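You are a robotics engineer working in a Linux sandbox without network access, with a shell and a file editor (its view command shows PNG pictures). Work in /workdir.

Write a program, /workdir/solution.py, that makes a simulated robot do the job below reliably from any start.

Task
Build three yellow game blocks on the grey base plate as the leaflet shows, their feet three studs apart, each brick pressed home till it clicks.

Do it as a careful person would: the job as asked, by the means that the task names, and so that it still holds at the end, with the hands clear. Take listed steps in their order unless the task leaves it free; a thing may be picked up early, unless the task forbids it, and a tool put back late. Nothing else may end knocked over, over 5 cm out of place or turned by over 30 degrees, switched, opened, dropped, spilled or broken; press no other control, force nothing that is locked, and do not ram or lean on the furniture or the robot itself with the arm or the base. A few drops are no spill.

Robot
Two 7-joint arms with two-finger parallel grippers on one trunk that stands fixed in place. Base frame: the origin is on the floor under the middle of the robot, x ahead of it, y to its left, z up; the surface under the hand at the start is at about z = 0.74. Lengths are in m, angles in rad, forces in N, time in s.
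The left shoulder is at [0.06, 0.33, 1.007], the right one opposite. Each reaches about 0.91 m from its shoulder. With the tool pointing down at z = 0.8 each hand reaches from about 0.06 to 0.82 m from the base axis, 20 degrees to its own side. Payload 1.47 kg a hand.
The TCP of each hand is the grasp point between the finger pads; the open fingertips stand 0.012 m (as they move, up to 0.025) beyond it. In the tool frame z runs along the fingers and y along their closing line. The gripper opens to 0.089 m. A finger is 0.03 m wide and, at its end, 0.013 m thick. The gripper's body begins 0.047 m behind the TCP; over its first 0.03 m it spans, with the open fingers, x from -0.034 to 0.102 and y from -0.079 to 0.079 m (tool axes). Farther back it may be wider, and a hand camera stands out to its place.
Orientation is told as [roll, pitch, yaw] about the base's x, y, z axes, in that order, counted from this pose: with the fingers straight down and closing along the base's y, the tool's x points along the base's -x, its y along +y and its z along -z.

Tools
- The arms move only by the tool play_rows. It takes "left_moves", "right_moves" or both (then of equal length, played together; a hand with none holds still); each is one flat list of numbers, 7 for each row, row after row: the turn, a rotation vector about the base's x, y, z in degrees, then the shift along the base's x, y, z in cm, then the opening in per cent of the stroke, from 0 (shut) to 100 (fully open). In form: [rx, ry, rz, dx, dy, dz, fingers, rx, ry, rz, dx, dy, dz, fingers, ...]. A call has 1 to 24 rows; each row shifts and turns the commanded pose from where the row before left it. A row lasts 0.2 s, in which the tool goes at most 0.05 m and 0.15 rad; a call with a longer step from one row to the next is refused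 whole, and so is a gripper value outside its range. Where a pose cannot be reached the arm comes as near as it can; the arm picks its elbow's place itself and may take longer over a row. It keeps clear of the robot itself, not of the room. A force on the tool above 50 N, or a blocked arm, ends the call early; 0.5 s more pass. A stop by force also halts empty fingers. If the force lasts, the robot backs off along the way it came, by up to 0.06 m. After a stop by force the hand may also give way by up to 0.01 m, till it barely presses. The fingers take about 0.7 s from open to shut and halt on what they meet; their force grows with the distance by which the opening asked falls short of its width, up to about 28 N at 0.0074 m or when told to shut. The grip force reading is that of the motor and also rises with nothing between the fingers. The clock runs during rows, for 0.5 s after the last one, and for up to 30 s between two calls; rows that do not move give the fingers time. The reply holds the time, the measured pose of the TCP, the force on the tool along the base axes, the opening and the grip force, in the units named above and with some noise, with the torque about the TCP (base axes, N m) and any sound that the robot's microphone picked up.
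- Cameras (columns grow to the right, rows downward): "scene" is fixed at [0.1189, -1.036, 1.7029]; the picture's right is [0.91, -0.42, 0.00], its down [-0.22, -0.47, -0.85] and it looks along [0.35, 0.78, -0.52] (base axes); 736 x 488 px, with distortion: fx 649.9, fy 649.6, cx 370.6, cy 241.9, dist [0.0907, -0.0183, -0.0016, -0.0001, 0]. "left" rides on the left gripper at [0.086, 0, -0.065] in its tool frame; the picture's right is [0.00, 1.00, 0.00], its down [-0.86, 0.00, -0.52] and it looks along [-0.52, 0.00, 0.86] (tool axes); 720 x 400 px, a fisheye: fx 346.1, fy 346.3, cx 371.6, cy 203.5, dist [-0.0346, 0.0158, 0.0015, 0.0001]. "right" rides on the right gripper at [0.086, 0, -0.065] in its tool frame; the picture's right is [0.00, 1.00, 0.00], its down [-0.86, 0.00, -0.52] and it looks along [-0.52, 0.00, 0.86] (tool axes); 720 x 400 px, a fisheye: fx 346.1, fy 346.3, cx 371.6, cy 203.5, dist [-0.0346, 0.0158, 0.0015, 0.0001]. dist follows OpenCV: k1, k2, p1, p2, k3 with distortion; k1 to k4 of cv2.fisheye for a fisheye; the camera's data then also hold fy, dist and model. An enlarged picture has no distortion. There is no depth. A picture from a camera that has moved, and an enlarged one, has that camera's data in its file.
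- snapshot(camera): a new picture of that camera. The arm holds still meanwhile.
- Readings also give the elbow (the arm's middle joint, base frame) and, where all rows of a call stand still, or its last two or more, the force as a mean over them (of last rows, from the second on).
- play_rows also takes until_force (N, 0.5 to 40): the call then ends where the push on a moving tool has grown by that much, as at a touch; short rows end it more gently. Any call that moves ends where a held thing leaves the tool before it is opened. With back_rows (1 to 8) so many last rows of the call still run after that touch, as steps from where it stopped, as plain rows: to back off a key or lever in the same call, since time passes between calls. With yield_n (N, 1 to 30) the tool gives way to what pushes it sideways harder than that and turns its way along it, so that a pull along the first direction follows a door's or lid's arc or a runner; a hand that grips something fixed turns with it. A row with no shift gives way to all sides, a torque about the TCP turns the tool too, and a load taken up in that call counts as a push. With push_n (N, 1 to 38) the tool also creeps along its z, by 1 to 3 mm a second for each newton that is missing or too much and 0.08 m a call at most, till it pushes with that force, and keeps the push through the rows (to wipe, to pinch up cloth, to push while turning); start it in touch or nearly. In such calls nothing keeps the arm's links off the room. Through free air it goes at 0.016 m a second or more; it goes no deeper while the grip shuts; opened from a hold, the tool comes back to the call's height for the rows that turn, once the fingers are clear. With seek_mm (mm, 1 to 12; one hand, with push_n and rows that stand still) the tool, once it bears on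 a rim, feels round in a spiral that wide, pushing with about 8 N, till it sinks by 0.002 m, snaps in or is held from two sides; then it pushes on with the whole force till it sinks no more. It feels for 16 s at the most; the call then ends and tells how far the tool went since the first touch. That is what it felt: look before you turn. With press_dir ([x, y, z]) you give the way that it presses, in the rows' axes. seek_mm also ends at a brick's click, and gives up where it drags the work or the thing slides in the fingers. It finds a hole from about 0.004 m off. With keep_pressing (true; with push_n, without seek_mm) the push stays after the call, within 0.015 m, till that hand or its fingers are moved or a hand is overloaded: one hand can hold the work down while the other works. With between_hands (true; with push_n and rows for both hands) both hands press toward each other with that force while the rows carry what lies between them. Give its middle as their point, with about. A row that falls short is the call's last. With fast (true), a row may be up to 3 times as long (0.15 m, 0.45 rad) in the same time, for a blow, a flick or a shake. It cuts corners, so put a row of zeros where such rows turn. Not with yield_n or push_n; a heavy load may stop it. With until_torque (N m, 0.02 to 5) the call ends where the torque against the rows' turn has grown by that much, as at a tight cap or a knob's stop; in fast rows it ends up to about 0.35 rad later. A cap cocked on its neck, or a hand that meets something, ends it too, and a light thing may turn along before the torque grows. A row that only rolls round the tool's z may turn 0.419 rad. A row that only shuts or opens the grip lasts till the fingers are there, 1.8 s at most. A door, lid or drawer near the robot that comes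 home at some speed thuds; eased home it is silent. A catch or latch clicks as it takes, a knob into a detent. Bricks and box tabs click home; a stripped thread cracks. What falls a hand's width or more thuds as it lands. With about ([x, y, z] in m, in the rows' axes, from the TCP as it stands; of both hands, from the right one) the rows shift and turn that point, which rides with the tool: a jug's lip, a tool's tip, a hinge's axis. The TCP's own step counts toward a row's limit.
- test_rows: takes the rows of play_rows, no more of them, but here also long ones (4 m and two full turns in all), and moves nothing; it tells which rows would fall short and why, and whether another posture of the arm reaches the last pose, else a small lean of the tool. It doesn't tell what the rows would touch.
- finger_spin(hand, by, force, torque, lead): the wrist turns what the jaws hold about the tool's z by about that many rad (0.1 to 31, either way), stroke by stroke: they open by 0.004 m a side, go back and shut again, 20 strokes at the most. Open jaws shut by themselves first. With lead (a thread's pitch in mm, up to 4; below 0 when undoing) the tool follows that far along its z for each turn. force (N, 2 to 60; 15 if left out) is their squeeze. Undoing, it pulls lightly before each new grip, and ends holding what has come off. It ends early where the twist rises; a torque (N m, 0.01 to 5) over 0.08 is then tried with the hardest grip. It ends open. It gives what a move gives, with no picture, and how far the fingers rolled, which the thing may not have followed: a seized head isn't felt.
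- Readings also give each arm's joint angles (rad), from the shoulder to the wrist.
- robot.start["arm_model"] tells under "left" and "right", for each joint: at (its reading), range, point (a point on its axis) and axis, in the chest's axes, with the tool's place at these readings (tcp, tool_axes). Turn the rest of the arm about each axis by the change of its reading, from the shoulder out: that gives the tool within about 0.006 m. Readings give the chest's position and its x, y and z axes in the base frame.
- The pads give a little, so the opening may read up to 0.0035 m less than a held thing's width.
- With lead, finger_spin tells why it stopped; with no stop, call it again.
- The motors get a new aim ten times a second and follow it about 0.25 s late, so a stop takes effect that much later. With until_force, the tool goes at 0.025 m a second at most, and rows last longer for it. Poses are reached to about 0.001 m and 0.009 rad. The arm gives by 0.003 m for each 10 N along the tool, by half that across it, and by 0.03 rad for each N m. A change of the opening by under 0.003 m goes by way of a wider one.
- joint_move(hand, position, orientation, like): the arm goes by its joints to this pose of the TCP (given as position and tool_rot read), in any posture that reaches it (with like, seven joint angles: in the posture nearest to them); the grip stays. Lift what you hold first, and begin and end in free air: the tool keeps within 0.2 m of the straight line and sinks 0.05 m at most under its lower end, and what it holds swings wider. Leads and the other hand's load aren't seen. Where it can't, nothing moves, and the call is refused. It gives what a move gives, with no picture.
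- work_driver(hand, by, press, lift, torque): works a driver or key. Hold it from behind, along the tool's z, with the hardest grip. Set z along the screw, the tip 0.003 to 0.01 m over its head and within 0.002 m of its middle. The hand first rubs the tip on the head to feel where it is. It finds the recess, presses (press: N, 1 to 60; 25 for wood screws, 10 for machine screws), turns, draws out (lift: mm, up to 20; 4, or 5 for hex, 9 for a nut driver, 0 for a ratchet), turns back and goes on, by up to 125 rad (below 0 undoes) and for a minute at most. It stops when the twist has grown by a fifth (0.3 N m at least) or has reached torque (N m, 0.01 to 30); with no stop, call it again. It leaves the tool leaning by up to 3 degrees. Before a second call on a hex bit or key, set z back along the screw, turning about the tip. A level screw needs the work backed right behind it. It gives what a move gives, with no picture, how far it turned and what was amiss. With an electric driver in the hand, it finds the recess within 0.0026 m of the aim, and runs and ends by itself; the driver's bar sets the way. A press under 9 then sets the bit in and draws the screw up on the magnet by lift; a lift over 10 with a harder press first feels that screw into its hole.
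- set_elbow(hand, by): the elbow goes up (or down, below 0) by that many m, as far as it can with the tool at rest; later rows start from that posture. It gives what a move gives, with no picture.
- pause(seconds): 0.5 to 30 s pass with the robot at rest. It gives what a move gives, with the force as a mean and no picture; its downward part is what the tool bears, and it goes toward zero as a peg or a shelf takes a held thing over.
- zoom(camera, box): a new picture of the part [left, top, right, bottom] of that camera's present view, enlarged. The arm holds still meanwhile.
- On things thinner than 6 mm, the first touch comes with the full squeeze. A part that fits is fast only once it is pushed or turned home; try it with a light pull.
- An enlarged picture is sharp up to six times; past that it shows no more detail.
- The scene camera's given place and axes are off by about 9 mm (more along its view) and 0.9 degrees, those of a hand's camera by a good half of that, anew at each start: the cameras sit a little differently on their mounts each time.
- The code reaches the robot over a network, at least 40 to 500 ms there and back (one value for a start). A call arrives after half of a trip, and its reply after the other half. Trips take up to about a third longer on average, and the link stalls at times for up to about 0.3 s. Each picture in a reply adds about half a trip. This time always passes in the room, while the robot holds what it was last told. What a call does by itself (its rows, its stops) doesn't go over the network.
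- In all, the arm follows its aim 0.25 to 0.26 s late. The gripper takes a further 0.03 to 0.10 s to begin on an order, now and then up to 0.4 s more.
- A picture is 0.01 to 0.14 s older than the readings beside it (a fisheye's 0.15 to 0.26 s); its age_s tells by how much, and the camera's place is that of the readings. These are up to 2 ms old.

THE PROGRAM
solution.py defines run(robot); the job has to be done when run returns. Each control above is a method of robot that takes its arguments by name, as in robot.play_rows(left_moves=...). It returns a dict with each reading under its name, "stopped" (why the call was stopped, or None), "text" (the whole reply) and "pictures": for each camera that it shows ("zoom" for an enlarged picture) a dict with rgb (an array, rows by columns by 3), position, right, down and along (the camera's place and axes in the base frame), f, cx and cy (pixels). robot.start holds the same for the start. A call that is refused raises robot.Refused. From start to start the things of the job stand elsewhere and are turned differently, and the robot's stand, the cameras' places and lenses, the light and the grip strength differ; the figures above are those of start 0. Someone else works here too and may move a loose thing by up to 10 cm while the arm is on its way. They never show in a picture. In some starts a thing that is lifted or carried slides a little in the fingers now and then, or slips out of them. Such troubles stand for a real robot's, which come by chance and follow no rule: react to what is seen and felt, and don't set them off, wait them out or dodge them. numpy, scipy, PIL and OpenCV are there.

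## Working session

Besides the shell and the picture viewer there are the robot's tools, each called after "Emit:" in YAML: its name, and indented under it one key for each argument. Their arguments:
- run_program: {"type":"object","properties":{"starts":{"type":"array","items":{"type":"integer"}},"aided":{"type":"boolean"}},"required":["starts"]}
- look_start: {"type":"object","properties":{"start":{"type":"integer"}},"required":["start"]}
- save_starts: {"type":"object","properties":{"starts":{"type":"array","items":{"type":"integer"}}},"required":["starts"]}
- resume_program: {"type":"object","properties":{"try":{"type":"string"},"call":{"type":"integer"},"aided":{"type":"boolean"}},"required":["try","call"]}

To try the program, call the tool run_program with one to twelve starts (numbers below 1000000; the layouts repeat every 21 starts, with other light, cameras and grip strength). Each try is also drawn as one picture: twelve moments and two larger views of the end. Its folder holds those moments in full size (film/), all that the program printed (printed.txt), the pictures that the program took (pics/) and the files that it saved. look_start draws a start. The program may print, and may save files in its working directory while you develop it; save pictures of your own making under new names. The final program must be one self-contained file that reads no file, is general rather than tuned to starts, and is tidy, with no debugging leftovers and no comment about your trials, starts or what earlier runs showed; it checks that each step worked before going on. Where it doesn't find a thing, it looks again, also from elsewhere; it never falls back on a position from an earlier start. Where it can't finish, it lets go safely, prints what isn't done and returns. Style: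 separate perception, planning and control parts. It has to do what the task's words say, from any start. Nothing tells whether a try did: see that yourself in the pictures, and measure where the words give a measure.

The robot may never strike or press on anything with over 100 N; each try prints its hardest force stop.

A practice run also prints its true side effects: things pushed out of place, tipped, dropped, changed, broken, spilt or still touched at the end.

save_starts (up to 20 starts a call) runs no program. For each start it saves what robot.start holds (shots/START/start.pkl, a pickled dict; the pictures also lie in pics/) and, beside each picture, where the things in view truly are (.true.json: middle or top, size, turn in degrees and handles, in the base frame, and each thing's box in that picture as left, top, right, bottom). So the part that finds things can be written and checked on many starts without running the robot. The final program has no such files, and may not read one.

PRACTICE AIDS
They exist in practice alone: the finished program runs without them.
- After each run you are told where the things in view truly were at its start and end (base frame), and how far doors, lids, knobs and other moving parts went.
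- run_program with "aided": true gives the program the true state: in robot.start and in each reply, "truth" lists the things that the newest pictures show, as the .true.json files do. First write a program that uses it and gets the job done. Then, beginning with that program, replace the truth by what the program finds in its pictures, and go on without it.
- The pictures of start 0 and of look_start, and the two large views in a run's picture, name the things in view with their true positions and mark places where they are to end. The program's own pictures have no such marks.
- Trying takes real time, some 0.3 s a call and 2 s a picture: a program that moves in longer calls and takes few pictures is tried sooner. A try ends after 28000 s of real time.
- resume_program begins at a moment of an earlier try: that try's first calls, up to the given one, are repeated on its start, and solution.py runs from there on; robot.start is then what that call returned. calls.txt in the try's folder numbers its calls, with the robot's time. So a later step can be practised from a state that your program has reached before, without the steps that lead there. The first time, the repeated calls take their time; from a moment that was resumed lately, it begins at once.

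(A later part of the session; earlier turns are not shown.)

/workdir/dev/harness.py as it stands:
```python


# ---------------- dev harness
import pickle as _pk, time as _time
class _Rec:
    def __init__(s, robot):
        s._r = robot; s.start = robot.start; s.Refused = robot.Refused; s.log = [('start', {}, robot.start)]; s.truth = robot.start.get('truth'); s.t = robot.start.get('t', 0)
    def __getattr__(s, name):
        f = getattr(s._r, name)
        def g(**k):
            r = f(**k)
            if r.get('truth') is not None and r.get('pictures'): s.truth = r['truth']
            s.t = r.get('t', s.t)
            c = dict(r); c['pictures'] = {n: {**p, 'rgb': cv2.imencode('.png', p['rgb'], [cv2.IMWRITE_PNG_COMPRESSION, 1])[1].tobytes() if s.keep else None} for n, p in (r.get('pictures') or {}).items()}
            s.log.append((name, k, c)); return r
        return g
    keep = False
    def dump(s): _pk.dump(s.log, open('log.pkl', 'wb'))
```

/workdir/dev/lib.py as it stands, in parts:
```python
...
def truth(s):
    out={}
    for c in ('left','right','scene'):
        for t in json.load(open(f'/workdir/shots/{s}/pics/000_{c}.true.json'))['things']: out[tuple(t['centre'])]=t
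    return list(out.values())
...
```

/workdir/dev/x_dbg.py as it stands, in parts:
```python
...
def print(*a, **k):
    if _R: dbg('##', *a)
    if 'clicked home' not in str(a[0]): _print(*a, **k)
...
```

```bash
cd /workdir; cat dev/f6_job.py; cat dev/buildx.sh dev/x_dbg.py dev/_x.py
```

```text
# ============================================================================================
# The job
# ============================================================================================

@dataclass
class Hold:
    """The brick in the hand: its pose in the tool frame, and whether that is true enough to build with."""
    pose: np.ndarray
    span: float
    true: bool


class Job:
    """Fetches, seats and presses one brick after another; after a setback it looks at the table anew."""

    MOST_SETBACKS = 30
    MOST_STEPS = 250
    MOST_TRIES = 20
    HOVER = 0.007               # height over its seat from which a brick is lowered
    PERCH = 0.0014              # height of a brick that is started on the studs but not home
    STARTING_FORCE = 11.0       # well below what makes a brick slide in the fingers
    PRESSING_FORCES = (26.0, 30.0, 34.0, 38.0, 42.0, 45.0)
    CALIBRATION_VIEWS = np.radians([(-100, -15), (-140, 20), (-180, -15), (-220, 25), (-260, -15), (-280, 15)])

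    def __init__(self, robot):
        self.robot, self.arm, self.scene = robot, Arm(robot), Scene()
        self.kinematics = Kinematics(robot.start)
        self.planner = Planner(self.kinematics, self.scene)
        self.picker = GraspPlanner(self.planner)
        self.slots = leaflet_slots()
        self.hold = None
        self.perched = None         # the seat in which a brick waits to be pressed home
        self.calibrated = False
        self.informed = False       # whether the scene is up to date
        self.surveys = 0

    def run(self):
        setbacks = 0
        for _ in range(self.MOST_STEPS):
            try:
                if not self.informed:
                    self.take_stock()
                    self.informed = True
                if len(self.scene.built) == len(self.slots):
                    break
                self.advance(self.slots[len(self.scene.built)])
            except Setback as setback:
                print(f"Setback at brick {len(self.scene.built) + 1}: {setback}")
                setbacks, self.informed = setbacks + 1, False
                if setbacks > self.MOST_SETBACKS:
                    break
        self.withdraw()

    def advance(self, slot):
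        if self.perched is not None:
            self.press_home(slot)
        elif self.hold is None:
            self.fetch(slot)
        elif self.hold.true and self.best_seat(slot) is not None:
            self.set_on(slot)
        else:
            self.put_down()

    def withdraw(self):
        self.travel(self.planner.survey_poses()[1], STROKE)
        print(f"{len(self.scene.built)} of {len(self.slots)} bricks are home.")

    # ---- getting about

    def travel(self, goal, opening=None, below=None):
        arm = self.arm
        width = max(arm.width, opening or 0.0)
        legs = self.planner.route(arm.tool, arm.joints, goal, width, below)
        if legs is None:
            raise Setback("no way leads to the next pose")
        for posture, poses in legs:
            if posture is not None:
                arm.settle_at(poses[0], posture)
            arm.follow(poses, opening)

    def held_boxes(self, view, grow=0.001):
        return [] if self.hold is None else [BRICK_SHAPE.box(view.tool @ self.hold.pose, grow, studs=True)]

    # ---- taking stock

    def unfold(self):
        """Find the wall, and bring the arms into the postures for the work."""
        arm, kinematics = self.arm, self.kinematics
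        corner = BorderFinder([View(self.robot.start["pictures"]["left"], arm.mount, STROKE)], NOMINAL_TABLE_Z).corner()
        if corner is None:
            raise Setback("the table's corner is not in sight")
        wall, front = corner
        park_right_arm(self.robot)
        self.scene.room = Room(wall, front, Border(front.point + (0.38, 0), np.array([-1.0, 0.0])),
                               Border(wall.point - (0, 0.44), np.array([0.0, 1.0])))
        arm.settle_at(kinematics.chain(kinematics.UNFOLDING)[0], kinematics.UNFOLDING)
        first = self.planner.survey_poses()[0]
        arm.settle_at(first, kinematics.posture(first))

    def take_stock(self):
        """Look over the whole work area, and find the plate and the loose bricks."""
        arm, scene = self.arm, self.scene
        if scene.room is None:
            self.unfold()
        if self.hold is not None and abs(arm.width - self.hold.span) > 0.004:
            self.hold = None
        if self.hold is None and arm.opening == 0 and arm.width > 0.004:
            arm.set_opening(arm.width + 0.008)
        poses = self.planner.survey_poses((0.0, -0.05, 0.04)[self.surveys % 3])
        self.surveys += 1
        views = []
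        for tool in sorted(poses, key=lambda T: T[1, 3], reverse=arm.tool[1, 3] > poses[1][1, 3]):
            self.travel(tool, STROKE if self.hold is None else None)
            views.append(arm.look())
        if not self.calibrated:
            self.note_room(views)
        guess = PlateFinder.search(scene, views)
        if guess is None:
            raise Setback("the plate is not in sight")
        if self.calibrated:
            self.locate_plate(guess)
        else:
            self.calibrate(guess)
            for view in views:
                view.mount = arm.mount
            self.note_room(views)
        scene.loose = []
        for view in views:
            scene.note_bricks(view, self.held_boxes(view, 0.004))
        dbg('stock', len(scene.loose), 'unsure', sum(not b.sure for b in scene.loose), fmt(scene.plate))  # dbg

    def note_room(self, views):
        room = BorderFinder(views, self.scene.table_z).room()
        if room is None:
            raise Setback("the borders of the work area are not in sight")
        self.scene.room = room

    def calibrate(self, plate):
        """Find how the camera sits on the hand, from pictures of the plate all round."""
        arm, scene = self.arm, self.scene
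        sightings, mount, misfit = [], NOMINAL_MOUNT, 0.0
        for yaw, lean in self.CALIBRATION_VIEWS:
            tool = self.planner.viewpoint(plate[:3, 3], yaw, lean, 0.19)
            if tool is None:
                continue
            self.travel(tool)
            view = arm.zoom(plate[:3, 3], 0.09)
            view.mount = mount
            seen = PlateFinder(scene, view).find(plate, calibrated=False)
            if seen is not None:
                sightings.append((view, seen))
                mount, plate, misfit = calibrate(sightings, NOMINAL_TABLE_Z)
        dbg('cal', len(sightings), misfit, fmt(inverse(NOMINAL_MOUNT) @ mount), fmt(plate))  # dbg
        if len(sightings) < 4 or misfit > 0.001:
            raise Setback("the pictures of the plate do not agree")
        arm.mount, scene.plate, scene.table_z, scene.slack = mount, plate, plate[2, 3], 0.002
        self.calibrated = True

    def locate_plate(self, guess):
        """Find the plate from close; what is built on it tells its ends apart."""
        arm, scene = self.arm, self.scene
        for swing in (0.0, 1.2):
            tool = self.planner.viewpoint(guess[:3, 3], yaw_of(arm.tool) + swing, 0.25, 0.21)
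            if tool is None:
                continue
            self.travel(tool)
            view = arm.zoom(guess[:3, 3], 0.1)
            finder = PlateFinder(scene, view, self.held_boxes(view, 0.004))
            guess = guess @ flat_pose(0, 0, 0, np.pi * round(wrap(yaw_of(scene.plate) - yaw_of(guess)) / np.pi))
            found = [T for T in map(finder.find, (guess, guess @ flat_pose(0, 0, 0, np.pi))) if T is not None]
            if found:
                scene.plate = max(found, key=lambda T: finder.outline(T).quality(T) + 0.01 * (T is found[0]))
                return
        raise Setback("the plate is not found from close")

    def note_plate(self, view, boxes, wide=False):
        """Follow the plate, which is loose on the table."""
        finder = PlateFinder(self.scene, view, boxes)
        plate = finder.find(self.scene.plate) if wide else finder.follow(self.scene.plate)
        if plate is None:
            raise Setback("the plate is not where it was")
        dbg('   plate q %.2f' % finder.outline(plate).quality(plate), fmt(inverse(self.scene.plate) @ plate), len(finder.outline(plate)))  # dbg
        self.scene.plate = plate

    # ---- picking up and putting down

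    def fetch(self, slot):
        """Take a brick for slot, or else one that has to be moved first."""
        scene, picker = self.scene, self.picker

        def for_building(bricks):
            return picker.to_build(slot, bricks, self.arm.tool)

        def for_moving(bricks):
            return picker.to_move(bricks, self.arm.tool)

        if not scene.loose:
            raise Setback("no loose brick is in sight")
        grasp = for_building(scene.loose)
        if grasp is not None:
            self.take(grasp, for_building, True)
            return
        awkward = scene.loose
        if not picker.is_open(slot, loose=True):
            awkward = [min(scene.loose, key=lambda brick: apart(brick.pose, scene.plate @ slot))]
        grasp = for_moving(awkward)
        if grasp is None:
            raise Setback("no brick can be gripped")
        self.take(grasp, for_moving, False)

    def take(self, grasp, choose, true):
        """Look at the brick from close, let choose plan the grasp anew, and take the brick if it still can."""
        arm, scene, picker = self.arm, self.scene, self.picker
        for _ in range(3):
            dbg('take', true, fmt(grasp.brick.pose), 'held', fmt(grasp.held), grasp.opening)  # dbg
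            self.travel(picker.look_pose(grasp), grasp.opening, below=grasp.tool)
            scene.note_bricks(arm.zoom(grasp.brick.middle, 0.06))
            brick = scene.brick_near(grasp.brick.middle, 0.02)
            if brick is None:
                raise Setback("the brick is not where it was")
            if not brick.sure:
                picker.failed.append(grasp.tool)
                raise Setback("the brick does not stand upright")
            grasp = choose([brick])
            if grasp is None:
                return
            step = step_between(arm.tool, picker.look_pose(grasp))
            if np.linalg.norm(step[:3]) < 0.015 and np.linalg.norm(step[3:]) < 0.3:
                self.grip(grasp, true)
                return

    def grip(self, grasp, true):
        arm, scene = self.arm, self.scene
        look = self.picker.look_pose(grasp)
        if apart(look, arm.tool) > 0.004 or abs(grasp.opening - arm.opening) > 0.001:
            arm.follow([arm.tool, look], grasp.opening)
        self.picker.failed.append(grasp.tool)
        if arm.feel_to(lifted(grasp.tool, 0.003), 4):
            raise Setback("the fingers met something on the way down")
        arm.settle_at(grasp.tool)
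        arm.set_opening(0.0)
        arm.wait()
        if not -0.004 < arm.width - grasp.span < (0.002 if true else 0.006):
            raise Setback("the fingers did not close on the brick as planned")
        view = arm.zoom(grasp.brick.middle, 0.03)
        off_middle = view.tool[:3, 1] * ((grasp.brick.middle - view.tool[:3, 3]) @ view.tool[:3, 1])
        brick, quality = fit_brick(view, pose(-off_middle * (1, 1, 0)) @ grasp.brick.pose, [], 0.002, np.radians([-3, 0, 3]))
        dbg('   gripped q %.2f' % quality, arm.width, arm.grip_force, fmt(inverse(grasp.held) @ inverse(view.tool) @ brick))  # dbg
        if true and quality < BrickFinder.GOOD:
            raise Setback("the brick is not between the fingers as planned")
        self.hold = Hold(inverse(view.tool) @ brick if true else grasp.held, arm.width, true)
        self.picker.failed.pop()
        if grasp.brick in scene.loose:
            scene.loose.remove(grasp.brick)

    def put_down(self):
        """Put the held brick on a free spot of the table."""
        arm, scene, hold = self.arm, self.scene, self.hold
        opening = hold.span + 0.01
        for _ in range(3):
            down = self.picker.free_spot(hold.pose, opening, arm.tool)
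            if down is None:
                raise Setback("the table has no free spot")
            dbg('put down', fmt(down.brick.pose))  # dbg
            self.travel(self.planner.raised(down.tool, hold.span, 0.05), below=down.tool)
            view = arm.zoom(down.brick.middle, 0.08)
            scene.note_bricks(view, self.held_boxes(view, 0.005))
            if self.picker.is_possible(down):
                arm.feel_to(lifted(down.tool, -0.001), 2)
                arm.set_opening(opening)
                self.hold = None
                scene.loose.append(down.brick)
                return

    # ---- building

    def best_seat(self, slot):
        """The way round to put the held brick in slot that turns the wrist least, or None."""
        def roll(seat):
            tool = self.scene.plate @ seat @ inverse(self.hold.pose)
            return abs(self.kinematics.posture(lifted(tool, 0.0015))[6] - self.arm.joints[6])

        return min(self.picker.seats(slot, self.hold.pose, self.planner.obstacles()), key=roll, default=None)

    def away_from_neighbour(self, slot):
        """The direction from a brick that lies right beside slot, or zero."""
        for other in self.scene.built:
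            between = (slot - other)[:3, 3]
            if abs(between[2]) < 0.001 and np.linalg.norm(between) < 2.5 * PITCH:
                return self.scene.plate[:3, :3] @ unit(between)
        return np.zeros(3)

    def set_on(self, slot):
        """Carry the held brick over slot, and go on to start it on the studs if all is as it was."""
        arm, scene, hold = self.arm, self.scene, self.hold
        seat = self.best_seat(slot)
        goal = scene.plate @ seat @ inverse(hold.pose)
        dbg('set on', len(scene.built), fmt(goal))  # dbg
        self.travel(self.planner.raised(goal, hold.span, 0.02), below=goal)
        view = arm.zoom((scene.plate @ seat)[:3, 3], 0.1)
        self.note_plate(view, self.held_boxes(view, 0.002), wide=True)
        scene.note_bricks(view, self.held_boxes(view, 0.005))
        slide = slide_of(view, hold.pose)
        dbg('   slide %.2f' % (slide * 1000), arm.width)  # dbg
        if slide > 0.0007:
            print("The brick has slid in the fingers.")
            hold.true = False
        elif self.best_seat(slot) is not None and apart(scene.plate @ self.best_seat(slot) @ inverse(hold.pose), goal) < 0.008:
            self.start_on_studs(self.best_seat(slot))

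    def start_on_studs(self, seat):
        """Bring the brick onto the studs, press it as far as the grip bears, and let go."""
        arm, scene, hold = self.arm, self.scene, self.hold
        above = pose(0.002 * self.away_from_neighbour(seat) + self.HOVER * UP) @ scene.plate @ seat
        if arm.feel_to(above @ inverse(hold.pose), 4):
            raise Setback("the brick met something on the way down")
        arm.wait()
        unloaded = arm.force[2]
        if not self.align(seat):
            hold.true = False
            return
        give = self.kinematics.give(arm.joints, (scene.plate @ seat)[:3, 3])
        arm.nudge([pose_step(-0.0012 * UP), *[-give * (self.STARTING_FORCE - 2) / 3] * 3])
        dbg('   pre', arm.force - (0, 0, unloaded), arm.clicked, fmt(inverse(scene.plate @ seat) @ arm.tool @ hold.pose))  # dbg
        arm.nudge([give * max(0.0, arm.force[2] - unloaded - 1) / 2] * 2)
        arm.set_opening(self.picker.RELEASE_OPENING)
        self.hold, self.perched = None, seat

    def align(self, seat):
        """Set the brick lightly on the studs till it happens to sit true.

        The arm scatters by more than the studs allow, and the loose plate follows any sliding, so each
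        try begins afresh from above.
        """
        arm, scene, hold = self.arm, self.scene, self.hold
        fix = np.zeros(4)
        for attempt in range(self.MOST_TRIES):
            place = scene.plate @ seat
            goal = place @ flat_pose(*(fix + (0, 0, STUD_HEIGHT - 0.0001, 0))) @ inverse(hold.pose)
            if attempt:
                arm.settle_at(lifted(arm.tool, 0.003))
            else:
                arm.settle_at(lifted(goal, 0.003))
            arm.settle_at(goal)
            arm.wait()
            limit = 0.00022 + 0.00001 * attempt
            error = flat_error(place, arm.tool @ hold.pose)
            dbg('   try', error * (1000, 1000, 1000, 57.3), arm.force)  # dbg
            if stud_miss(error) < limit + 0.0001 or attempt % 4 == 0:
                error = self.seating_error(seat, arm.zoom(place[:3, 3], 0.04))
                if error is None:
                    return False
                if stud_miss(error) < limit and error[2] < STUD_HEIGHT + 0.0003:
                    return True
            error[2] = max(0.0, error[2] - STUD_HEIGHT)
            fix -= error * max(0.3, 1 / (attempt + 1.5))
        return stud_miss(error) < 0.0006

    def seating_error(self, seat, view):
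        """How far the held or perched brick is off its seat (x, y, z, yaw), or None if it is not there."""
        scene = self.scene
        guess = lifted(scene.plate @ seat, self.PERCH) if self.hold is None else view.tool @ self.hold.pose
        self.note_plate(view, [BRICK_SHAPE.box(guess, 0.0015, studs=True)])
        brick, quality = fit_brick(view, flat_pose(*guess[:3, 3], yaw_of(guess)), scene.built_boxes(), 0.0012)
        dbg('   seat q %.2f' % quality, fmt(inverse(scene.plate @ seat) @ brick), 'guess', fmt(inverse(scene.plate @ seat) @ guess))  # dbg
        return flat_error(scene.plate @ seat, brick) if quality > BrickFinder.GOOD else None

    def press_home(self, slot):
        """Press the perched brick with the shut fingertips till it clicks."""
        arm, scene, seat = self.arm, self.scene, self.perched
        self.perched = None
        arm.rise(0.02, still=2)
        if self.seating_error(seat, arm.zoom((scene.plate @ seat)[:3, 3], 0.04)) is None:
            raise Setback("the brick is not on its seat")
        top = lifted(scene.plate @ seat, self.PERCH + BRICK[2] + STUD_HEIGHT)[:3, 3]
        across = yaw_of(scene.plate @ seat) + np.pi / 2
        touching = tool_pose(top + 0.0065 * self.away_from_neighbour(slot) + UP * fingertip_reach(0.0),
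                             across + np.pi * round(wrap(yaw_of(arm.tool) - across) / np.pi))
        arm.set_opening(0.0)
        arm.settle_at(lifted(touching, 0.001))
        give = self.kinematics.give(arm.joints, top)
        arm.nudge([pose_step(-0.002 * UP)])
        for force in self.PRESSING_FORCES:
            load = force - arm.force[2]
            count = 1 + int(abs(load) / 4)
            arm.play([-give * load / count] * count + [arm.STILL] * 3)
            dbg('   press', arm.force, arm.clicked, arm.stopped, fmt(inverse(touching) @ arm.tool))  # dbg
            if arm.clicked or arm.stopped:
                break
        clicked = arm.clicked
        arm.play([give * max(0.0, arm.force[2]) / 3] * 3 + [pose_step(0.008 * UP)])
        if not clicked:
            raise SystemExit("no click")
        scene.built.append(slot)
        print(f"Brick {len(scene.built)} clicked home.")


def run(robot):
    Job(robot).run()
#!/bin/bash
cd /workdir; cat dev/f[0-9]*.py dev/harness.py "$@" > solution.py

np.set_printoptions(precision=2, suppress=True, linewidth=170)
def fmt(T): return str(T[:3, 3] * 1000) + str(np.degrees(rotvec_of(T)) if T[2, 2] > 0 else np.degrees([yaw_of(T), np.arcsin(T[2, 0])]))
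_R = []
def dbg(*a):
    open('dbg.txt', 'a').write(' '.join(['%d/%d %.0fs' % (len(_R[0].log) - 1, sum(len(r['pictures']) for _, _, r in _R[0].log[1:]), _R[0].t)] + [str(x) for x in a]) + '\n') if _R else _print(*a)
_print = print
def print(*a, **k):
    if _R: dbg('##', *a)
    if 'clicked home' not in str(a[0]): _print(*a, **k)
LIMIT, SETBACKS, STATE, SCRIPT = 15, 6, None, None
def get_state(job, start):
    sc = job.scene; r = sc.room; p = dict(start['pictures']['left']); p['rgb'] = p['rgb'].shape if hasattr(p['rgb'], 'shape') else p['rgb']
    return dict(mount=job.arm.mount, table_z=sc.table_z, room=[(b.point, b.inward) for b in (r.wall, r.front, r.leaflet, r.board)], plate=sc.plate, built=list(sc.built),
                loose=[(b.pose, b.sure) for b in sc.loose], hold=job.hold and (job.hold.pose, job.hold.span, job.hold.true), perched=job.perched, opening=job.arm.opening, bias=job.arm.bias,
                start={k: start[k] for k in ('arm_model', 'chest position', 'chest axes')}, pic=p)
def make_job(robot, st):
    if st is None: return Job(robot)
    robot.start = {**robot.start, **st['start'], 'pictures': {'left': {**st['pic'], 'rgb': np.zeros(st['pic']['rgb'], np.uint8)}}}
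    job = Job(robot); sc = job.scene; job.arm.mount = st['mount']; sc.table_z = st['table_z']; sc.room = Room(*(Border(*b) for b in st['room'])); sc.plate = st['plate']; sc.built = list(st['built'])
    sc.loose = [Brick(*b) for b in st['loose']]; job.hold = st['hold'] and Hold(*st['hold']); job.perched = st['perched']; job.arm.opening = st['opening']; job.arm.bias = st['bias']
    sc.slack = 0.002; job.calibrated = True; job.informed = st.get('informed', True)
    return job
def run(robot):
    import base64, zlib
    robot = _Rec(robot); _R.append(robot); states = {}
    st = STATE and _pk.loads(zlib.decompress(base64.b64decode(STATE)))
    try:
        job = make_job(robot, st); job.slots = job.slots[:LIMIT]; job.MOST_SETBACKS = SETBACKS
        for name in ('advance', 'take_stock'):
            def hook(*a, f=getattr(job, name), name=name):
                if job.calibrated: states[len(robot.log) - 1] = {**get_state(job, robot.start), 'informed': name == 'advance'}
                return f(*a)
            setattr(job, name, hook)
        SCRIPT(job) if SCRIPT else job.run()
    except SystemExit as e: print('EXIT', e)
    finally: robot.dump(); _pk.dump((st, states), open('states.pkl', 'wb'))
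LIMIT = 10
```

```bash
cd /workdir; cat dev/harness.py dev/x_drop.py dev/lib.py dev/replay.py; ls runs; ls shots
```

```text
# ---------------- dev harness
import pickle as _pk, time as _time
class _Rec:
    def __init__(s, robot):
        s._r = robot; s.start = robot.start; s.Refused = robot.Refused; s.log = [('start', {}, robot.start)]; s.truth = robot.start.get('truth'); s.t = robot.start.get('t', 0)
    def __getattr__(s, name):
        f = getattr(s._r, name)
        def g(**k):
            r = f(**k)
            if r.get('truth') is not None and r.get('pictures'): s.truth = r['truth']
            s.t = r.get('t', s.t)
            c = dict(r); c['pictures'] = {n: {**p, 'rgb': cv2.imencode('.png', p['rgb'], [cv2.IMWRITE_PNG_COMPRESSION, 1])[1].tobytes() if s.keep else None} for n, p in (r.get('pictures') or {}).items()}
            s.log.append((name, k, c)); return r
        return g
    keep = False
    def dump(s): _pk.dump(s.log, open('log.pkl', 'wb'))
def SCRIPT(job):
    arm,sc,pl,pk=job.arm,job.scene,job.planner,job.picker; rng=np.random.default_rng(1)
    P=sc.plate
    cases=[((0,0.003),0.014,0,0.5),((-0.03,0.0),0.02,0,1.4),((0.06,0.034),0.012,0,0.2),('free',0.014,-30,0),('free',0.07,-35,0),((0.05,-0.01),0.03,-35,0.8),('free',0.10,-20,0)]
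    for where,h,lean,yaw in cases:
        style=[(0,0.3,np.radians(45),0.)] if lean else pk.BUILDING
        def choose(bricks): return pk.cheapest((g for b in bricks if b.sure and b not in done for g in pk.grasps(b,style)),arm.tool)
        done=[]
        g=choose(sc.loose)
        if g is None: print('none'); continue
        job.take(g,choose,False)
        if job.hold is None: print('not taken'); continue
        if where=='free': p=g.brick.middle.copy(); p[2]=sc.table_z+h; y=yaw_of(arm.tool)
        else: p=apply(P,(*where,0)); p[2]=sc.table_z+0.0145+h; y=yaw_of(P)+np.pi/2+yaw
        for dy in (0,np.pi,1,-1,2,-2):
            T=tool_pose(p,y+dy,np.radians(lean)); low=apply(T,pl.skin(0.032))[:,2].min(); T=lifted(T,p[2]-low); T[:2,3]+=p[:2]-(T@job.hold.pose)[:2,3]
            if pl.reaches(T) and pl.is_clear(T,0.05,[]): break
        job.travel(pl.raised(T,0.032),below=T); arm.follow([arm.tool,T]); arm.set_opening(0.05); job.hold=None
        dbg('dropped',where,p*1000)
        for yw,ln in ((-90,0),(-180,-15),(-270,0)):
            V=pl.viewpoint(np.array([*p[:2],sc.table_z+0.01]),np.radians(yw),np.radians(ln),0.17)
            if V is None: continue
            job.travel(V,STROKE); arm.zoom(np.array([*p[:2],sc.table_z+0.01]),0.075); dbg('view',[(t['centre'],t.get('yaw'),t.get('size')) for t in job.robot.truth if 'brick' in t['name'] and np.hypot(*(np.array(t['centre'])-p)[:2])<0.06])
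import os,sys,pickle,json,time
sys.path.insert(0,'/workdir/dev')
import util
_src=''.join(open('/workdir/dev/'+f).read() for f in sorted(os.listdir('/workdir/dev')) if f[0]=='f' and f[1].isdigit() and f.endswith('.py'))
open('/tmp/_all.py','w').write(_src)
exec(compile(_src,'/tmp/_all.py','exec'))
np.set_printoptions(precision=3,suppress=True,linewidth=160)
def start(s): return pickle.load(open(f'/workdir/shots/{s}/start.pkl','rb'))
def truth(s):
    out={}
    for c in ('left','right','scene'):
        for t in json.load(open(f'/workdir/shots/{s}/pics/000_{c}.true.json'))['things']: out[tuple(t['centre'])]=t
    return list(out.values())
import glob
def run_pics(d):
    """list of (call index, name, picture dict with rgb, reply)"""
    log=pickle.load(open(f'/workdir/runs/{d}/log.pkl','rb'))
    files=[f for f in sorted(glob.glob(f'/workdir/runs/{d}/pics/*.png')) if not os.path.basename(f).startswith('000_')]
    out=[]; k=0; last=log[0][2]
    for i,(n,kw,r) in enumerate(log[1:],1):
        if 'left_width' in r: last=r
        for name,p in r['pictures'].items():
            if k>=len(files): break
            f=files[k]; k+=1
            if name=='scene': continue
            p=dict(p); p['rgb']=cv2.imread(f)[...,::-1].copy(); out.append((i,name,p,{**last,**r}))
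    return log,out
def run_views(d,mount=None):
    log,pics=run_pics(d)
    return log,[View(p,NOMINAL_MOUNT if mount is None else mount,r['left_width']) for i,n,p,r in pics]
def true_pose(t):
    shape=PLATE if 'plate' in t['name'] else BRICK
    return flat_pose(t['centre'][0],t['centre'][1],0.7398,np.radians(t['yaw']))
SURVEYS=['020_start17']+[f'021_start{s}' for s in (4,6,11,12,14,15,16)]
"""replay a run's replies through the current Job; hooks record the fits"""
import lib
from lib import *
G=vars(lib)
def fmt(T): return str(T[:3, 3] * 1000) + str(np.degrees(rotvec_of(T)) if T[2, 2] > 0 else np.degrees([yaw_of(T), np.arcsin(T[2, 0])]))
np.set_printoptions(precision=2)
class End(BaseException): pass
class Replay:
    class Refused(Exception): pass
    def __init__(s,d,upto=10**9):
        s.log=pickle.load(open(f'/workdir/runs/{d}/log.pkl','rb')); s.start=s.log[0][2]; s.i=0; s.upto=upto; s.k=0
        s.files=[f for f in sorted(glob.glob(f'/workdir/runs/{d}/pics/*.png'),key=lambda f:int(os.path.basename(f).split('_')[0])) if not os.path.basename(f).startswith('000_')]
    def __getattr__(s,name):
        def g(**k):
            s.i+=1
            if s.i>=len(s.log) or s.i>s.upto: raise End()
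            n,kw,r=s.log[s.i]
            if n!=name: print('DIVERGED at',s.i,n,name); raise End()
            r=dict(r); pics={}
            for c,p in r['pictures'].items():
                pics[c]={**p,'rgb':cv2.imread(s.files[s.k])[...,::-1].copy()}; s.k+=1
            r['pictures']=pics; return r
        return g
def replay(d,upto=10**9,verbose=False):
    rb=Replay(d,upto); G['fmt']=fmt; G['dbg']=(lambda *a:print(rb.i,*a)) if verbose else (lambda *a:None)
    job=Job(rb); job.views={}; job.states={}
    v0=job.arm._view
    def _view(p):
        v=v0(p); job.views[rb.i]=v
        job.states[rb.i]=dict(plate=job.scene.plate,built=list(job.scene.built),hold=job.hold and job.hold.pose,loose=list(job.scene.loose)); return v
    job.arm._view=_view
    try: job.run()
    except (End,SystemExit): pass
    return job
def overlay(view,items,size=600,gain=1.2,box=None):
    im=cv2.convertScaleAbs(view.rgb.clip(0,255).astype(np.uint8),alpha=gain)
    x0,y0,x1,y1=box or (0,0,im.shape[1],im.shape[0]); k=size/(x1-x0)
    im=cv2.resize(im[y0:y1,x0:x1],None,fx=k,fy=k,interpolation=cv2.INTER_CUBIC)
    for (o,T),c in zip(items,((255,0,0),(0,0,255),(0,255,0))):
        for p in (o.pixels(T)[0]-(x0,y0)+0.5)*k-0.5: cv2.circle(im,(int(round(p[0])),int(round(p[1]))),1,c,-1)
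    return im
def show(ims,cols,name='v'): util.save(f'/workdir/pics/{name}.png',util.montage(ims,cols))
002_start0
003_start1
004_start1
005_start7
006_start8
007_start7
008_start7
009_start7
010_start7
011_start7
012_start7
013_start7
014_start7
015_start7
016_start0
017_start1
017_start2
018_start11
018_start12
018_start14
018_start15
018_start16
018_start17
018_start18
018_start2
018_start4
018_start5
018_start6
018_start9
019_start0
020_start17
021_start11
021_start12
021_start14
021_start15
021_start16
021_start4
021_start6
022_start7
023_start7
024_start7
025_start7
026_start0
026_start3
027_start3
0
1
10
11
12
13
14
15
16
17
18
19
2
3
4
5
6
7
8
9
```

```bash
cd /workdir; cat runs/027_start3/dbg.txt | cut -c1-260 | head -60; python3 -c "
import json,glob
d=json.load(open(glob.glob('shots/0/pics/*scene.true.json')[0]))
print(d if not isinstance(d,list) else [ (x.get('name'), x.get('middle') or x.get('top')) for x in d])
" | cut -c1-2500
```

```text
0/0 424s take False [553.24 473.   739.58][-0.    0.   73.55] held [-0.   -0.   27.07][-90.   0.] 0.041800000000000004
8/2 436s    gripped q 0.67 0.0315 24.0 [ 0.12 -0.04 -0.42][-0.09 -0.19 -0.07]
13/2 450s dropped (0, 0.003) [560.45 282.74 768.08]
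16/3 455s view [([0.565, 0.339, 0.751], 94.0, [0.032, 0.016, 0.011]), ([0.546, 0.28, 0.751], 17.0, [0.032, 0.016, 0.011]), ([0.57, 0.288, 0.753], 111.0, [0.032, 0.016, 0.011]), ([0.576, 0.226, 0.751], -87.0, [0.032, 0.016, 0.011]), ([0.548, 0.232, 0.749], 91.0
19/4 461s view [([0.565, 0.339, 0.751], 94.0, [0.032, 0.016, 0.011]), ([0.546, 0.28, 0.751], 17.0, [0.032, 0.016, 0.011]), ([0.57, 0.288, 0.753], 111.0, [0.032, 0.016, 0.011]), ([0.576, 0.226, 0.751], -87.0, [0.032, 0.016, 0.011]), ([0.548, 0.232, 0.749], 91.0
24/5 471s view [([0.565, 0.339, 0.751], 94.0, [0.032, 0.016, 0.011]), ([0.546, 0.28, 0.751], 17.0, [0.032, 0.016, 0.011]), ([0.57, 0.288, 0.753], 111.0, [0.032, 0.016, 0.011]), ([0.576, 0.226, 0.751], -87.0, [0.032, 0.016, 0.011]), ([0.548, 0.232, 0.749], 91.0
24/5 471s take False [739.98 323.43 739.58][-0.    0.   16.24] held [ 0.    0.   27.07][90.  0.] 0.041800000000000004
32/7 484s    gripped q 0.71 0.0316 23.9 [-0.11  0.24 -0.28][ 0.18  0.07 -0.41]
37/7 497s dropped (-0.03, 0.0) [565.14 252.96 774.08]
40/8 500s view [([0.564, 0.254, 0.751], -11.0, [0.032, 0.016, 0.011]), ([0.546, 0.28, 0.751], 17.0, [0.032, 0.016, 0.011]), ([0.57, 0.288, 0.753], 111.0, [0.032, 0.016, 0.011]), ([0.576, 0.226, 0.751], -88.0, [0.032, 0.016, 0.011]), ([0.548, 0.232, 0.749], 91.
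43/9 507s view [([0.564, 0.254, 0.751], -11.0, [0.032, 0.016, 0.011]), ([0.546, 0.28, 0.751], 17.0, [0.032, 0.016, 0.011]), ([0.57, 0.288, 0.753], 111.0, [0.032, 0.016, 0.011]), ([0.576, 0.226, 0.751], -88.0, [0.032, 0.016, 0.011]), ([0.548, 0.232, 0.749], 91.
48/10 516s view [([0.564, 0.254, 0.751], -11.0, [0.032, 0.016, 0.011]), ([0.546, 0.28, 0.751], 17.0, [0.032, 0.016, 0.011]), ([0.57, 0.288, 0.753], 111.0, [0.032, 0.016, 0.011]), ([0.576, 0.226, 0.751], -88.0, [0.032, 0.016, 0.011]), ([0.548, 0.232, 0.749], 91
48/10 516s take False [736.91 245.74 739.58][  0.    -0.   128.27] held [-0.    0.   27.07][-90.  -0.] 0.041800000000000004
56/12 530s    gripped q 0.70 0.0315 24.0 [ 0.13 -0.36 -0.56][-0.06 -0.16 -0.23]
59/12 539s dropped (0.06, 0.034) [526.12 340.9  766.08]
64/13 548s view [([0.492, 0.375, 0.746], -36.0, [0.032, 0.016, 0.011]), ([0.546, 0.345, 0.75], 92.0, [0.032, 0.016, 0.011]), ([0.565, 0.339, 0.751], 94.0, [0.032, 0.016, 0.011]), ([0.523, 0.334, 0.748], -82.0, [0.032, 0.016, 0.011])]
67/14 554s view [([0.492, 0.375, 0.746], -36.0, [0.032, 0.016, 0.011]), ([0.546, 0.345, 0.75], 92.0, [0.032, 0.016, 0.011]), ([0.565, 0.339, 0.751], 94.0, [0.032, 0.016, 0.011]), ([0.523, 0.334, 0.748], -82.0, [0.032, 0.016, 0.011])]
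72/15 564s view [([0.492, 0.375, 0.746], -36.0, [0.032, 0.016, 0.011]), ([0.546, 0.345, 0.75], 92.0, [0.032, 0.016, 0.011]), ([0.565, 0.339, 0.751], 94.0, [0.032, 0.016, 0.011]), ([0.523, 0.334, 0.748], -82.0, [0.032, 0.016, 0.011])]
72/15 564s take False [491.31 374.72 739.58][  0.     0.   144.21] held [-13.92  -0.    29.19][90. -0.] 0.041800000000000004
75/16 572s ## not taken
75/16 572s take False [617.11 456.48 739.58][ -0.    -0.   139.35] held [-13.92   0.    29.19][90.  0.] 0.041800000000000004
83/18 586s    gripped q 0.91 0.0317 24.0 [-0.06 -0.14  0.23][-0.12 -0.19 -0.12]
88/18 601s dropped free [617.11 456.48 809.58]
93/19 614s view []
96/20 620s view []
101/21 630s view []
101/21 630s take False [763.79 437.27 739.58][  0.    -0.   115.66] held [-13.92  -0.    29.19][90. -0.] 0.041800000000000004
109/23 646s    gripped q 0.86 0.0317 24.0 [-0.08  0.39 -0.57][-0.1  -0.11  0.05]
112/23 654s dropped (0.05, -0.01) [570.61 333.4  784.08]
115/24 658s view [([0.546, 0.344, 0.75], 91.0, [0.032, 0.016, 0.011]), ([0.565, 0.339, 0.751], 94.0, [0.032, 0.016, 0.011]), ([0.546, 0.28, 0.751], 17.0, [0.032, 0.016, 0.011]), ([0.57, 0.288, 0.753], 111.0, [0.032, 0.016, 0.011]), ([0.523, 0.334, 0.748], -82.
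118/25 665s view [([0.546, 0.344, 0.75], 91.0, [0.032, 0.016, 0.011]), ([0.565, 0.339, 0.751], 94.0, [0.032, 0.016, 0.011]), ([0.546, 0.28, 0.751], 17.0, [0.032, 0.016, 0.011]), ([0.57, 0.288, 0.753], 111.0, [0.032, 0.016, 0.011]), ([0.523, 0.334, 0.748], -82.
123/26 674s view [([0.546, 0.344, 0.75], 91.0, [0.032, 0.016, 0.011]), ([0.565, 0.339, 0.751], 94.0, [0.032, 0.016, 0.011]), ([0.546, 0.28, 0.751], 17.0, [0.032, 0.016, 0.011]), ([0.57, 0.288, 0.753], 111.0, [0.032, 0.016, 0.011]), ([0.523, 0.334, 0.748], -82.
123/26 674s take False [744.35 501.25 739.58][  0.    -0.   168.54] held [-13.92  -0.    29.19][90. -0.] 0.041800000000000004
133/28 696s    gripped q 0.88 0.0315 23.9 [-0.03  0.39 -1.17][-0.06 -0.09 -0.2 ]
138/28 711s dropped free [744.35 501.25 839.58]
143/29 723s view [([0.797, 0.511, 0.746], 38.0, [0.032, 0.016, 0.011])]
148/30 733s view [([0.797, 0.511, 0.746], 38.0, [0.032, 0.016, 0.011])]
151/31 739s view [([0.797, 0.511, 0.746], 38.0, [0.032, 0.016, 0.011])]
{'time_s': 0.0, 'things': [{'name': 'grey base plate', 'centre': [0.559, 0.072, 0.742], 'size': [0.16, 0.048, 0.005], 'yaw': 171.0, 'tilt': 0, 'foot_top_z': [0.74, 0.745], 'box': [324, 315, 395, 339]}, {'name': 'yellow two-by-four brick', 'centre': [0.612, 0.19, 0.746], 'size': [0.032, 0.016, 0.011], 'yaw': 73.0, 'tilt': 0, 'foot_top_z': [0.74, 0.751], 'box': [358, 287, 365, 299]}, {'name': 'yellow two-by-four brick', 'centre': [0.814, 0.152, 0.746], 'size': [0.032, 0.016, 0.011], 'yaw': 146.0, 'tilt': 0, 'foot_top_z': [0.74, 0.751], 'box': [434, 278, 447, 286]}, {'name': 'yellow two-by-four brick', 'centre': [0.792, 0.364, 0.746], 'size': [0.032, 0.016, 0.011], 'yaw': -117.0, 'tilt': 0, 'foot_top_z': [0.74, 0.751], 'box': [394, 239, 401, 248]}, {'name': 'yellow two-by-four brick', 'centre': [0.537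, 0.373, 0.746], 'size': [0.032, 0.016, 0.011], 'yaw': 94.0, 'tilt': 0, 'foot_top_z': [0.74, 0.751], 'box': [304, 257, 315, 268]}, {'name': 'yellow two-by-four brick', 'centre': [0.686, 0.065, 0.746], 'size': [0.032, 0.016, 0.011], 'yaw': 114.0, 'tilt': 0, 'foot_top_z': [0.74, 0.751], 'box': [402, 308, 417, 320]}, {'name': 'yellow two-by-four brick', 'centre': [0.662, 0.328, 0.746], 'size': [0.032, 0.016, 0.011], 'yaw': 142.0, 'tilt': 0, 'foot_top_z': [0.74, 0.751]}, {'name': 'yellow two-by-four brick', 'centre': [0.731, 0.405, 0.746], 'size': [0.032, 0.016, 0.011], 'yaw': -18.0, 'tilt': 0, 'foot_top_z': [0.74, 0.751], 'box': [369, 238, 378, 244]}, {'name': 'yellow two-by-four brick', 'centre': [0.557, 0.262, 0.746], 'size': [0.032, 0.016, 0.011], 'yaw': -76.0, 'tilt': 0, 'foot_top_z': [0.74, 0.751], 'box': [324, 277, 337, 288]}, {'name': 'yellow two-by-four brick', 'centre': [0.539, 0.322, 0.746], 'size': [0.032, 0.016, 0.011], 'yaw': -122.0, 'tilt': 0, 'foot_top_z': [0.74, 0.751], 'box': [312, 267, 320, 277]}, {'name': 'yellow two-by-four brick', 'centre': [0.683, 0.388, 0.746], 'size': [0.032, 0.016, 0.011], 'yaw': 101.0, 'tilt': 0, 'foot_top_z': [0.74, 0.751], 'box': [356, 244, 362, 251]}, {'name': 'yellow two-by-four brick', 'centre': [0.621, 0.406, 0.746], 'size': [0.032, 0.016, 0.011], 'yaw': -164.0, 'tilt': 0, 'foot_top_z': [0.74, 0.751], 'box': [329, 246, 341, 254]}, {'name': 'yellow two-by-four brick', 'centre': [0.722, 0.342, 0.746], 'size': [0.032, 0.016, 0.011], 'yaw': 164.0, 'tilt': 0, 'foot_top_z': [0.74, 0.751], 'box': [371, 250, 384, 256]}, {'name': 'yellow two-by-four brick', 'centre': [0.51, 0.228, 0.746], 'size': [0.032, 0.016, 0.011], 'yaw': 
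```

```bash
cd /workdir; grep -E "press|pre |clicked|stock" runs/026_start3/dbg.txt | cut -c1-150 | sed 's/stopped.*(/STOP(/' | head -60; echo; tail -22 runs/026_start0/dbg.txt | cut -c1-170; grep -B3 -A3 -E "Setback" runs/025_start7/dbg.txt | cut -c1-200 | head -30
```

```text
31/9 63s stock 15 unsure 0 [566.98 283.42 739.58][ 0.   0.  93.3]
49/14 105s stock 15 unsure 0 [566.7  283.54 739.58][-0.    0.   93.21]
67/18 140s    pre [-1.95 -0.47 10.92] False [-0.08 -0.34  1.35][-0.02  0.16  0.09]
75/19 153s    press [-1.38  0.01 24.42] False None [ 0.03 -0.3   0.32][-0.11  0.29 -0.2 ]
76/19 155s    press [ 0.9   0.26 26.63] True None [ 0.13 -0.3   1.32][ 0.    0.17 -0.31]
77/19 156s ## Brick 1 clicked home.
93/23 183s    pre [-1.7   0.16 11.36] False [-0.15 -0.02  1.52][-0.07  0.02  0.04]
101/24 196s    press [ 0.34 -0.77 21.82] False None [-0.31  0.4   0.05][-0.29  0.12 -0.25]
102/24 198s    press [ 1.52 -0.48 27.85] True None [-0.32  0.6   1.45][-0.23  0.11  0.15]
103/24 200s ## Brick 2 clicked home.
123/29 231s    pre [-0.65  0.37  8.95] False [ 0.28 -0.01  0.99][-0.13 -0.02  0.2 ]
131/30 244s    press [-0.07 -0.15 23.39] False None [-0.04 -0.19  0.75][-0.23  0.29 -0.17]
132/30 245s    press [ 0.2 -0.2  1. ] True STOP(the readings are from after t
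133/30 247s ## Brick 3 clicked home.
162/36 290s    pre [ 0.58 -0.74  9.27] False [-0.04 -0.51  0.93][-0.03  0.1   0.23]
170/37 303s    press [-2.43  0.22 24.73] False None [0.12 0.18 0.71][-0.23 -0.17  0.18]
171/37 305s    press [-0.51 -0.31 26.96] True None [0.12 0.18 1.51][ 0.   -0.17  0.12]
172/37 307s ## Brick 4 clicked home.
197/42 346s    pre [0.21 0.27 9.46] False [0.37 0.22 1.25][-0.12 -0.15  0.04]
205/43 360s    press [ 2.37  0.03 21.29] True None [-0.22 -0.28  1.73][0.11 0.17 0.09]
206/43 362s ## Brick 5 clicked home.
238/49 414s    pre [-0.12  0.87  9.89] False [0.09 0.3  1.25][-0.06  0.17  0.32]
246/50 427s    press [ 0.18  0.16 23.93] False None [-0.62  0.08  0.73][-0.23  0.11  0.26]
247/50 429s    press [ 2.6   0.52 26.66] True None [-0.53  0.28  1.53][-0.    0.23  0.14]
248/50 431s ## Brick 6 clicked home.
289/56 493s    pre [-1.98  1.41  9.98] False [-0.39  0.35  1.14][ 0.17  0.1  -0.01]
297/57 506s    press [-1.34  0.5  23.92] False None [ 0.02 -0.1   0.19][-0.11  0.29 -0.12]
298/57 508s    press [ 0.63  0.01 26.3 ] True None [ 0.12 -0.19  1.39][-0.11  0.29 -0.18]
299/57 510s ## Brick 7 clicked home.
315/61 536s    pre [ 0.41  0.21 10.08] False [-0.19  0.03  1.19][-0.1   0.07  0.03]
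323/62 549s    press [-2.09 -0.63 24.2 ] False None [-0.22  0.13  0.4 ][-0.29  0.06 -0.24]
324/62 551s    press [ 0.51 -0.59 26.55] True None [-0.23  0.23  1.5 ][ 0.    0.11 -0.01]
325/62 553s ## Brick 8 clicked home.
371/70 618s    pre [-0.16  0.1  10.31] False [0.11 0.22 1.28][-0.07  0.12 -0.06]
379/71 632s    press [-0.15 -0.21 21.32] False None [ 0.34 -0.46  0.4 ][-0.29  0.11 -0.04]
380/71 633s    press [-1.  -0.2 -0.1] True STOP(the readings are from after t
381/71 635s ## Brick 9 clicked home.
399/75 664s    pre [-0.49  0.58 11.09] False [ 0.01 -0.24  1.39][-0.02  0.    0.21]
407/76 677s    press [-1.56  0.1  23.24] False None [ 0.29 -0.21  0.42][-0.11  0.06  0.04]
408/76 679s    press [ 0.2   0.13 27.5 ] False None [ 0.29 -0.21  0.62][-0.11  0.06  0.04]
409/76 680s    press [0.1 0.  1.7] True STOP(the readings are from after the 
410/76 682s ## Brick 10 clicked home.

91/20 130s    plate q 0.78 [-0.28  0.15 -0.  ][ 0.    0.   -0.03] 888
91/20 130s    seat q 0.64 [ 0.29 -0.37  1.52][-0.   -0.   -0.17] guess [ 0.24 -0.32  1.52][ 0.19  0.17 -0.34]
94/20 133s    try [ 0.03 -0.27  1.72 -0.35] [-0.16  0.08 -0.1 ]
97/20 136s    try [ 0.03 -0.27  1.22 -0.35] [-0.07 -0.02 -0.19]
98/21 136s    plate q 0.76 [-0.02  0.01 -0.  ][ 0.  0. -0.] 931
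98/21 136s    seat q 0.63 [ 0.28 -0.23  1.52][-0.   -0.   -0.14] guess [ 0.2  -0.14  1.52][ 0.19  0.17 -0.34]
101/21 139s    try [-0.22 -0.02  1.32 -0.35] [ 0.29 -0.12  0.54]
102/22 139s    plate q 0.75 [-0.3  -0.22  0.  ][-0.   -0.   -0.49] 916
102/22 139s    seat q 0.65 [ 0.01 -0.49  1.22][-0.   -0.    0.34] guess [-0.07 -0.4   1.22][0.18 0.18 0.15]
105/22 142s    try [ 0.01  0.26  1.63 -0.26] [ 0.1  -0.03  0.01]
106/23 142s    plate q 0.76 [-0.33  0.1  -0.  ][0.   0.   0.01] 928
106/23 142s    seat q 0.65 [-0.06 -0.04  1.42][-0.   -0.   -0.22] guess [-0.15  0.02  1.42][ 0.12  0.21 -0.33]
107/23 145s    pre [-0.34 -0.06 10.18] False [-0.02  0.27  1.12][-0.02  0.04 -0.39]
111/24 149s    plate q 0.85 [-0.14 -0.03  0.  ][-0.  0. -0.] 929
111/24 149s    seat q 0.76 [-0.03  0.64  1.4 ][-0.   -0.   -0.54] guess [ 0.03 -0.14  1.4 ][-0. -0.  0.]
115/24 155s    press [ 0.78 -0.52 23.91] False None [0.07 0.28 0.08][ 0.11  0.11 -0.23]
116/24 157s    press [-1.64  0.08 30.45] False None [0.07 0.28 0.18][ 0.12  0.29 -0.23]
117/24 158s    press [-0.82  0.13 33.33] False None [0.19 0.36 0.18][ 0.17 -0.   -0.29]
118/24 160s    press [-1.38  0.3  37.94] False None [0.09 0.37 0.28][ 0.11  0.11 -0.29]
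119/24 161s    press [-0.99 -0.15 41.59] False None [-0.01  0.39  0.28][ 0.    0.4  -0.35]
120/24 163s    press [-0.7  -0.31 44.99] False None [0.09 0.37 0.28][-0.11  0.11 -0.  ]
121/24 164s ## EXIT no click
35/9 57s take True [597.35 280.42 739.65][ -0.     0.   165.56] held [ 0.   -0.   27.07][-90.   0.] 0.041800000000000004
42/11 71s    gripped q 0.72 0.0317 20.0 [-0.21  0.09  0.31][-0.06  0.21 -0.14]
42/11 71s set on 0 [528.02 275.03 769.61][-178.54    0.06]
45/11 79s ## Setback at brick 1: stopped in row 10 (left hand): the held thing left the tool; the commanded pose is now the measured one
57/15 96s stock 15 unsure 0 [535.02 331.1  739.65][ 0.   -0.   91.27]
57/15 96s ## Setback at brick 1: no brick can be gripped
65/19 115s stock 15 unsure 0 [535.08 331.22 739.65][-0.    0.   91.29]
65/19 115s ## Setback at brick 1: no brick can be gripped
73/23 134s stock 15 unsure 0 [534.88 331.24 739.65][ 0.   -0.   91.28]
73/23 134s ## Setback at brick 1: no brick can be gripped
81/27 151s stock 15 unsure 0 [535.15 331.41 739.65][ 0.   -0.   91.25]
81/27 151s ## Setback at brick 1: no brick can be gripped
89/31 170s stock 15 unsure 0 [534.77 331.43 739.65][ 0.   -0.   91.26]
89/31 170s ## Setback at brick 1: no brick can be gripped
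97/35 187s stock 15 unsure 0 [535.1  331.17 739.65][ 0.   -0.   91.27]
97/35 187s ## Setback at brick 1: no brick can be gripped
98/35 197s ## 0 of 8 bricks are home.
```

```bash
cd /workdir/dev; python3 -c "
from lib import *
for s in range(20): print(s, sum('brick' in t['name'] for t in truth(s)), end='; ')
print(set(t['name'] for s in range(20) for t in truth(s)))
"
```

```text
0 15; 1 15; 2 15; 3 15; 4 15; 5 15; 6 15; 7 15; 8 15; 9 15; 10 15; 11 15; 12 15; 13 15; 14 15; 15 15; 16 15; 17 15; 18 15; 19 15; {'grey base plate', 'yellow two-by-four brick'}
```

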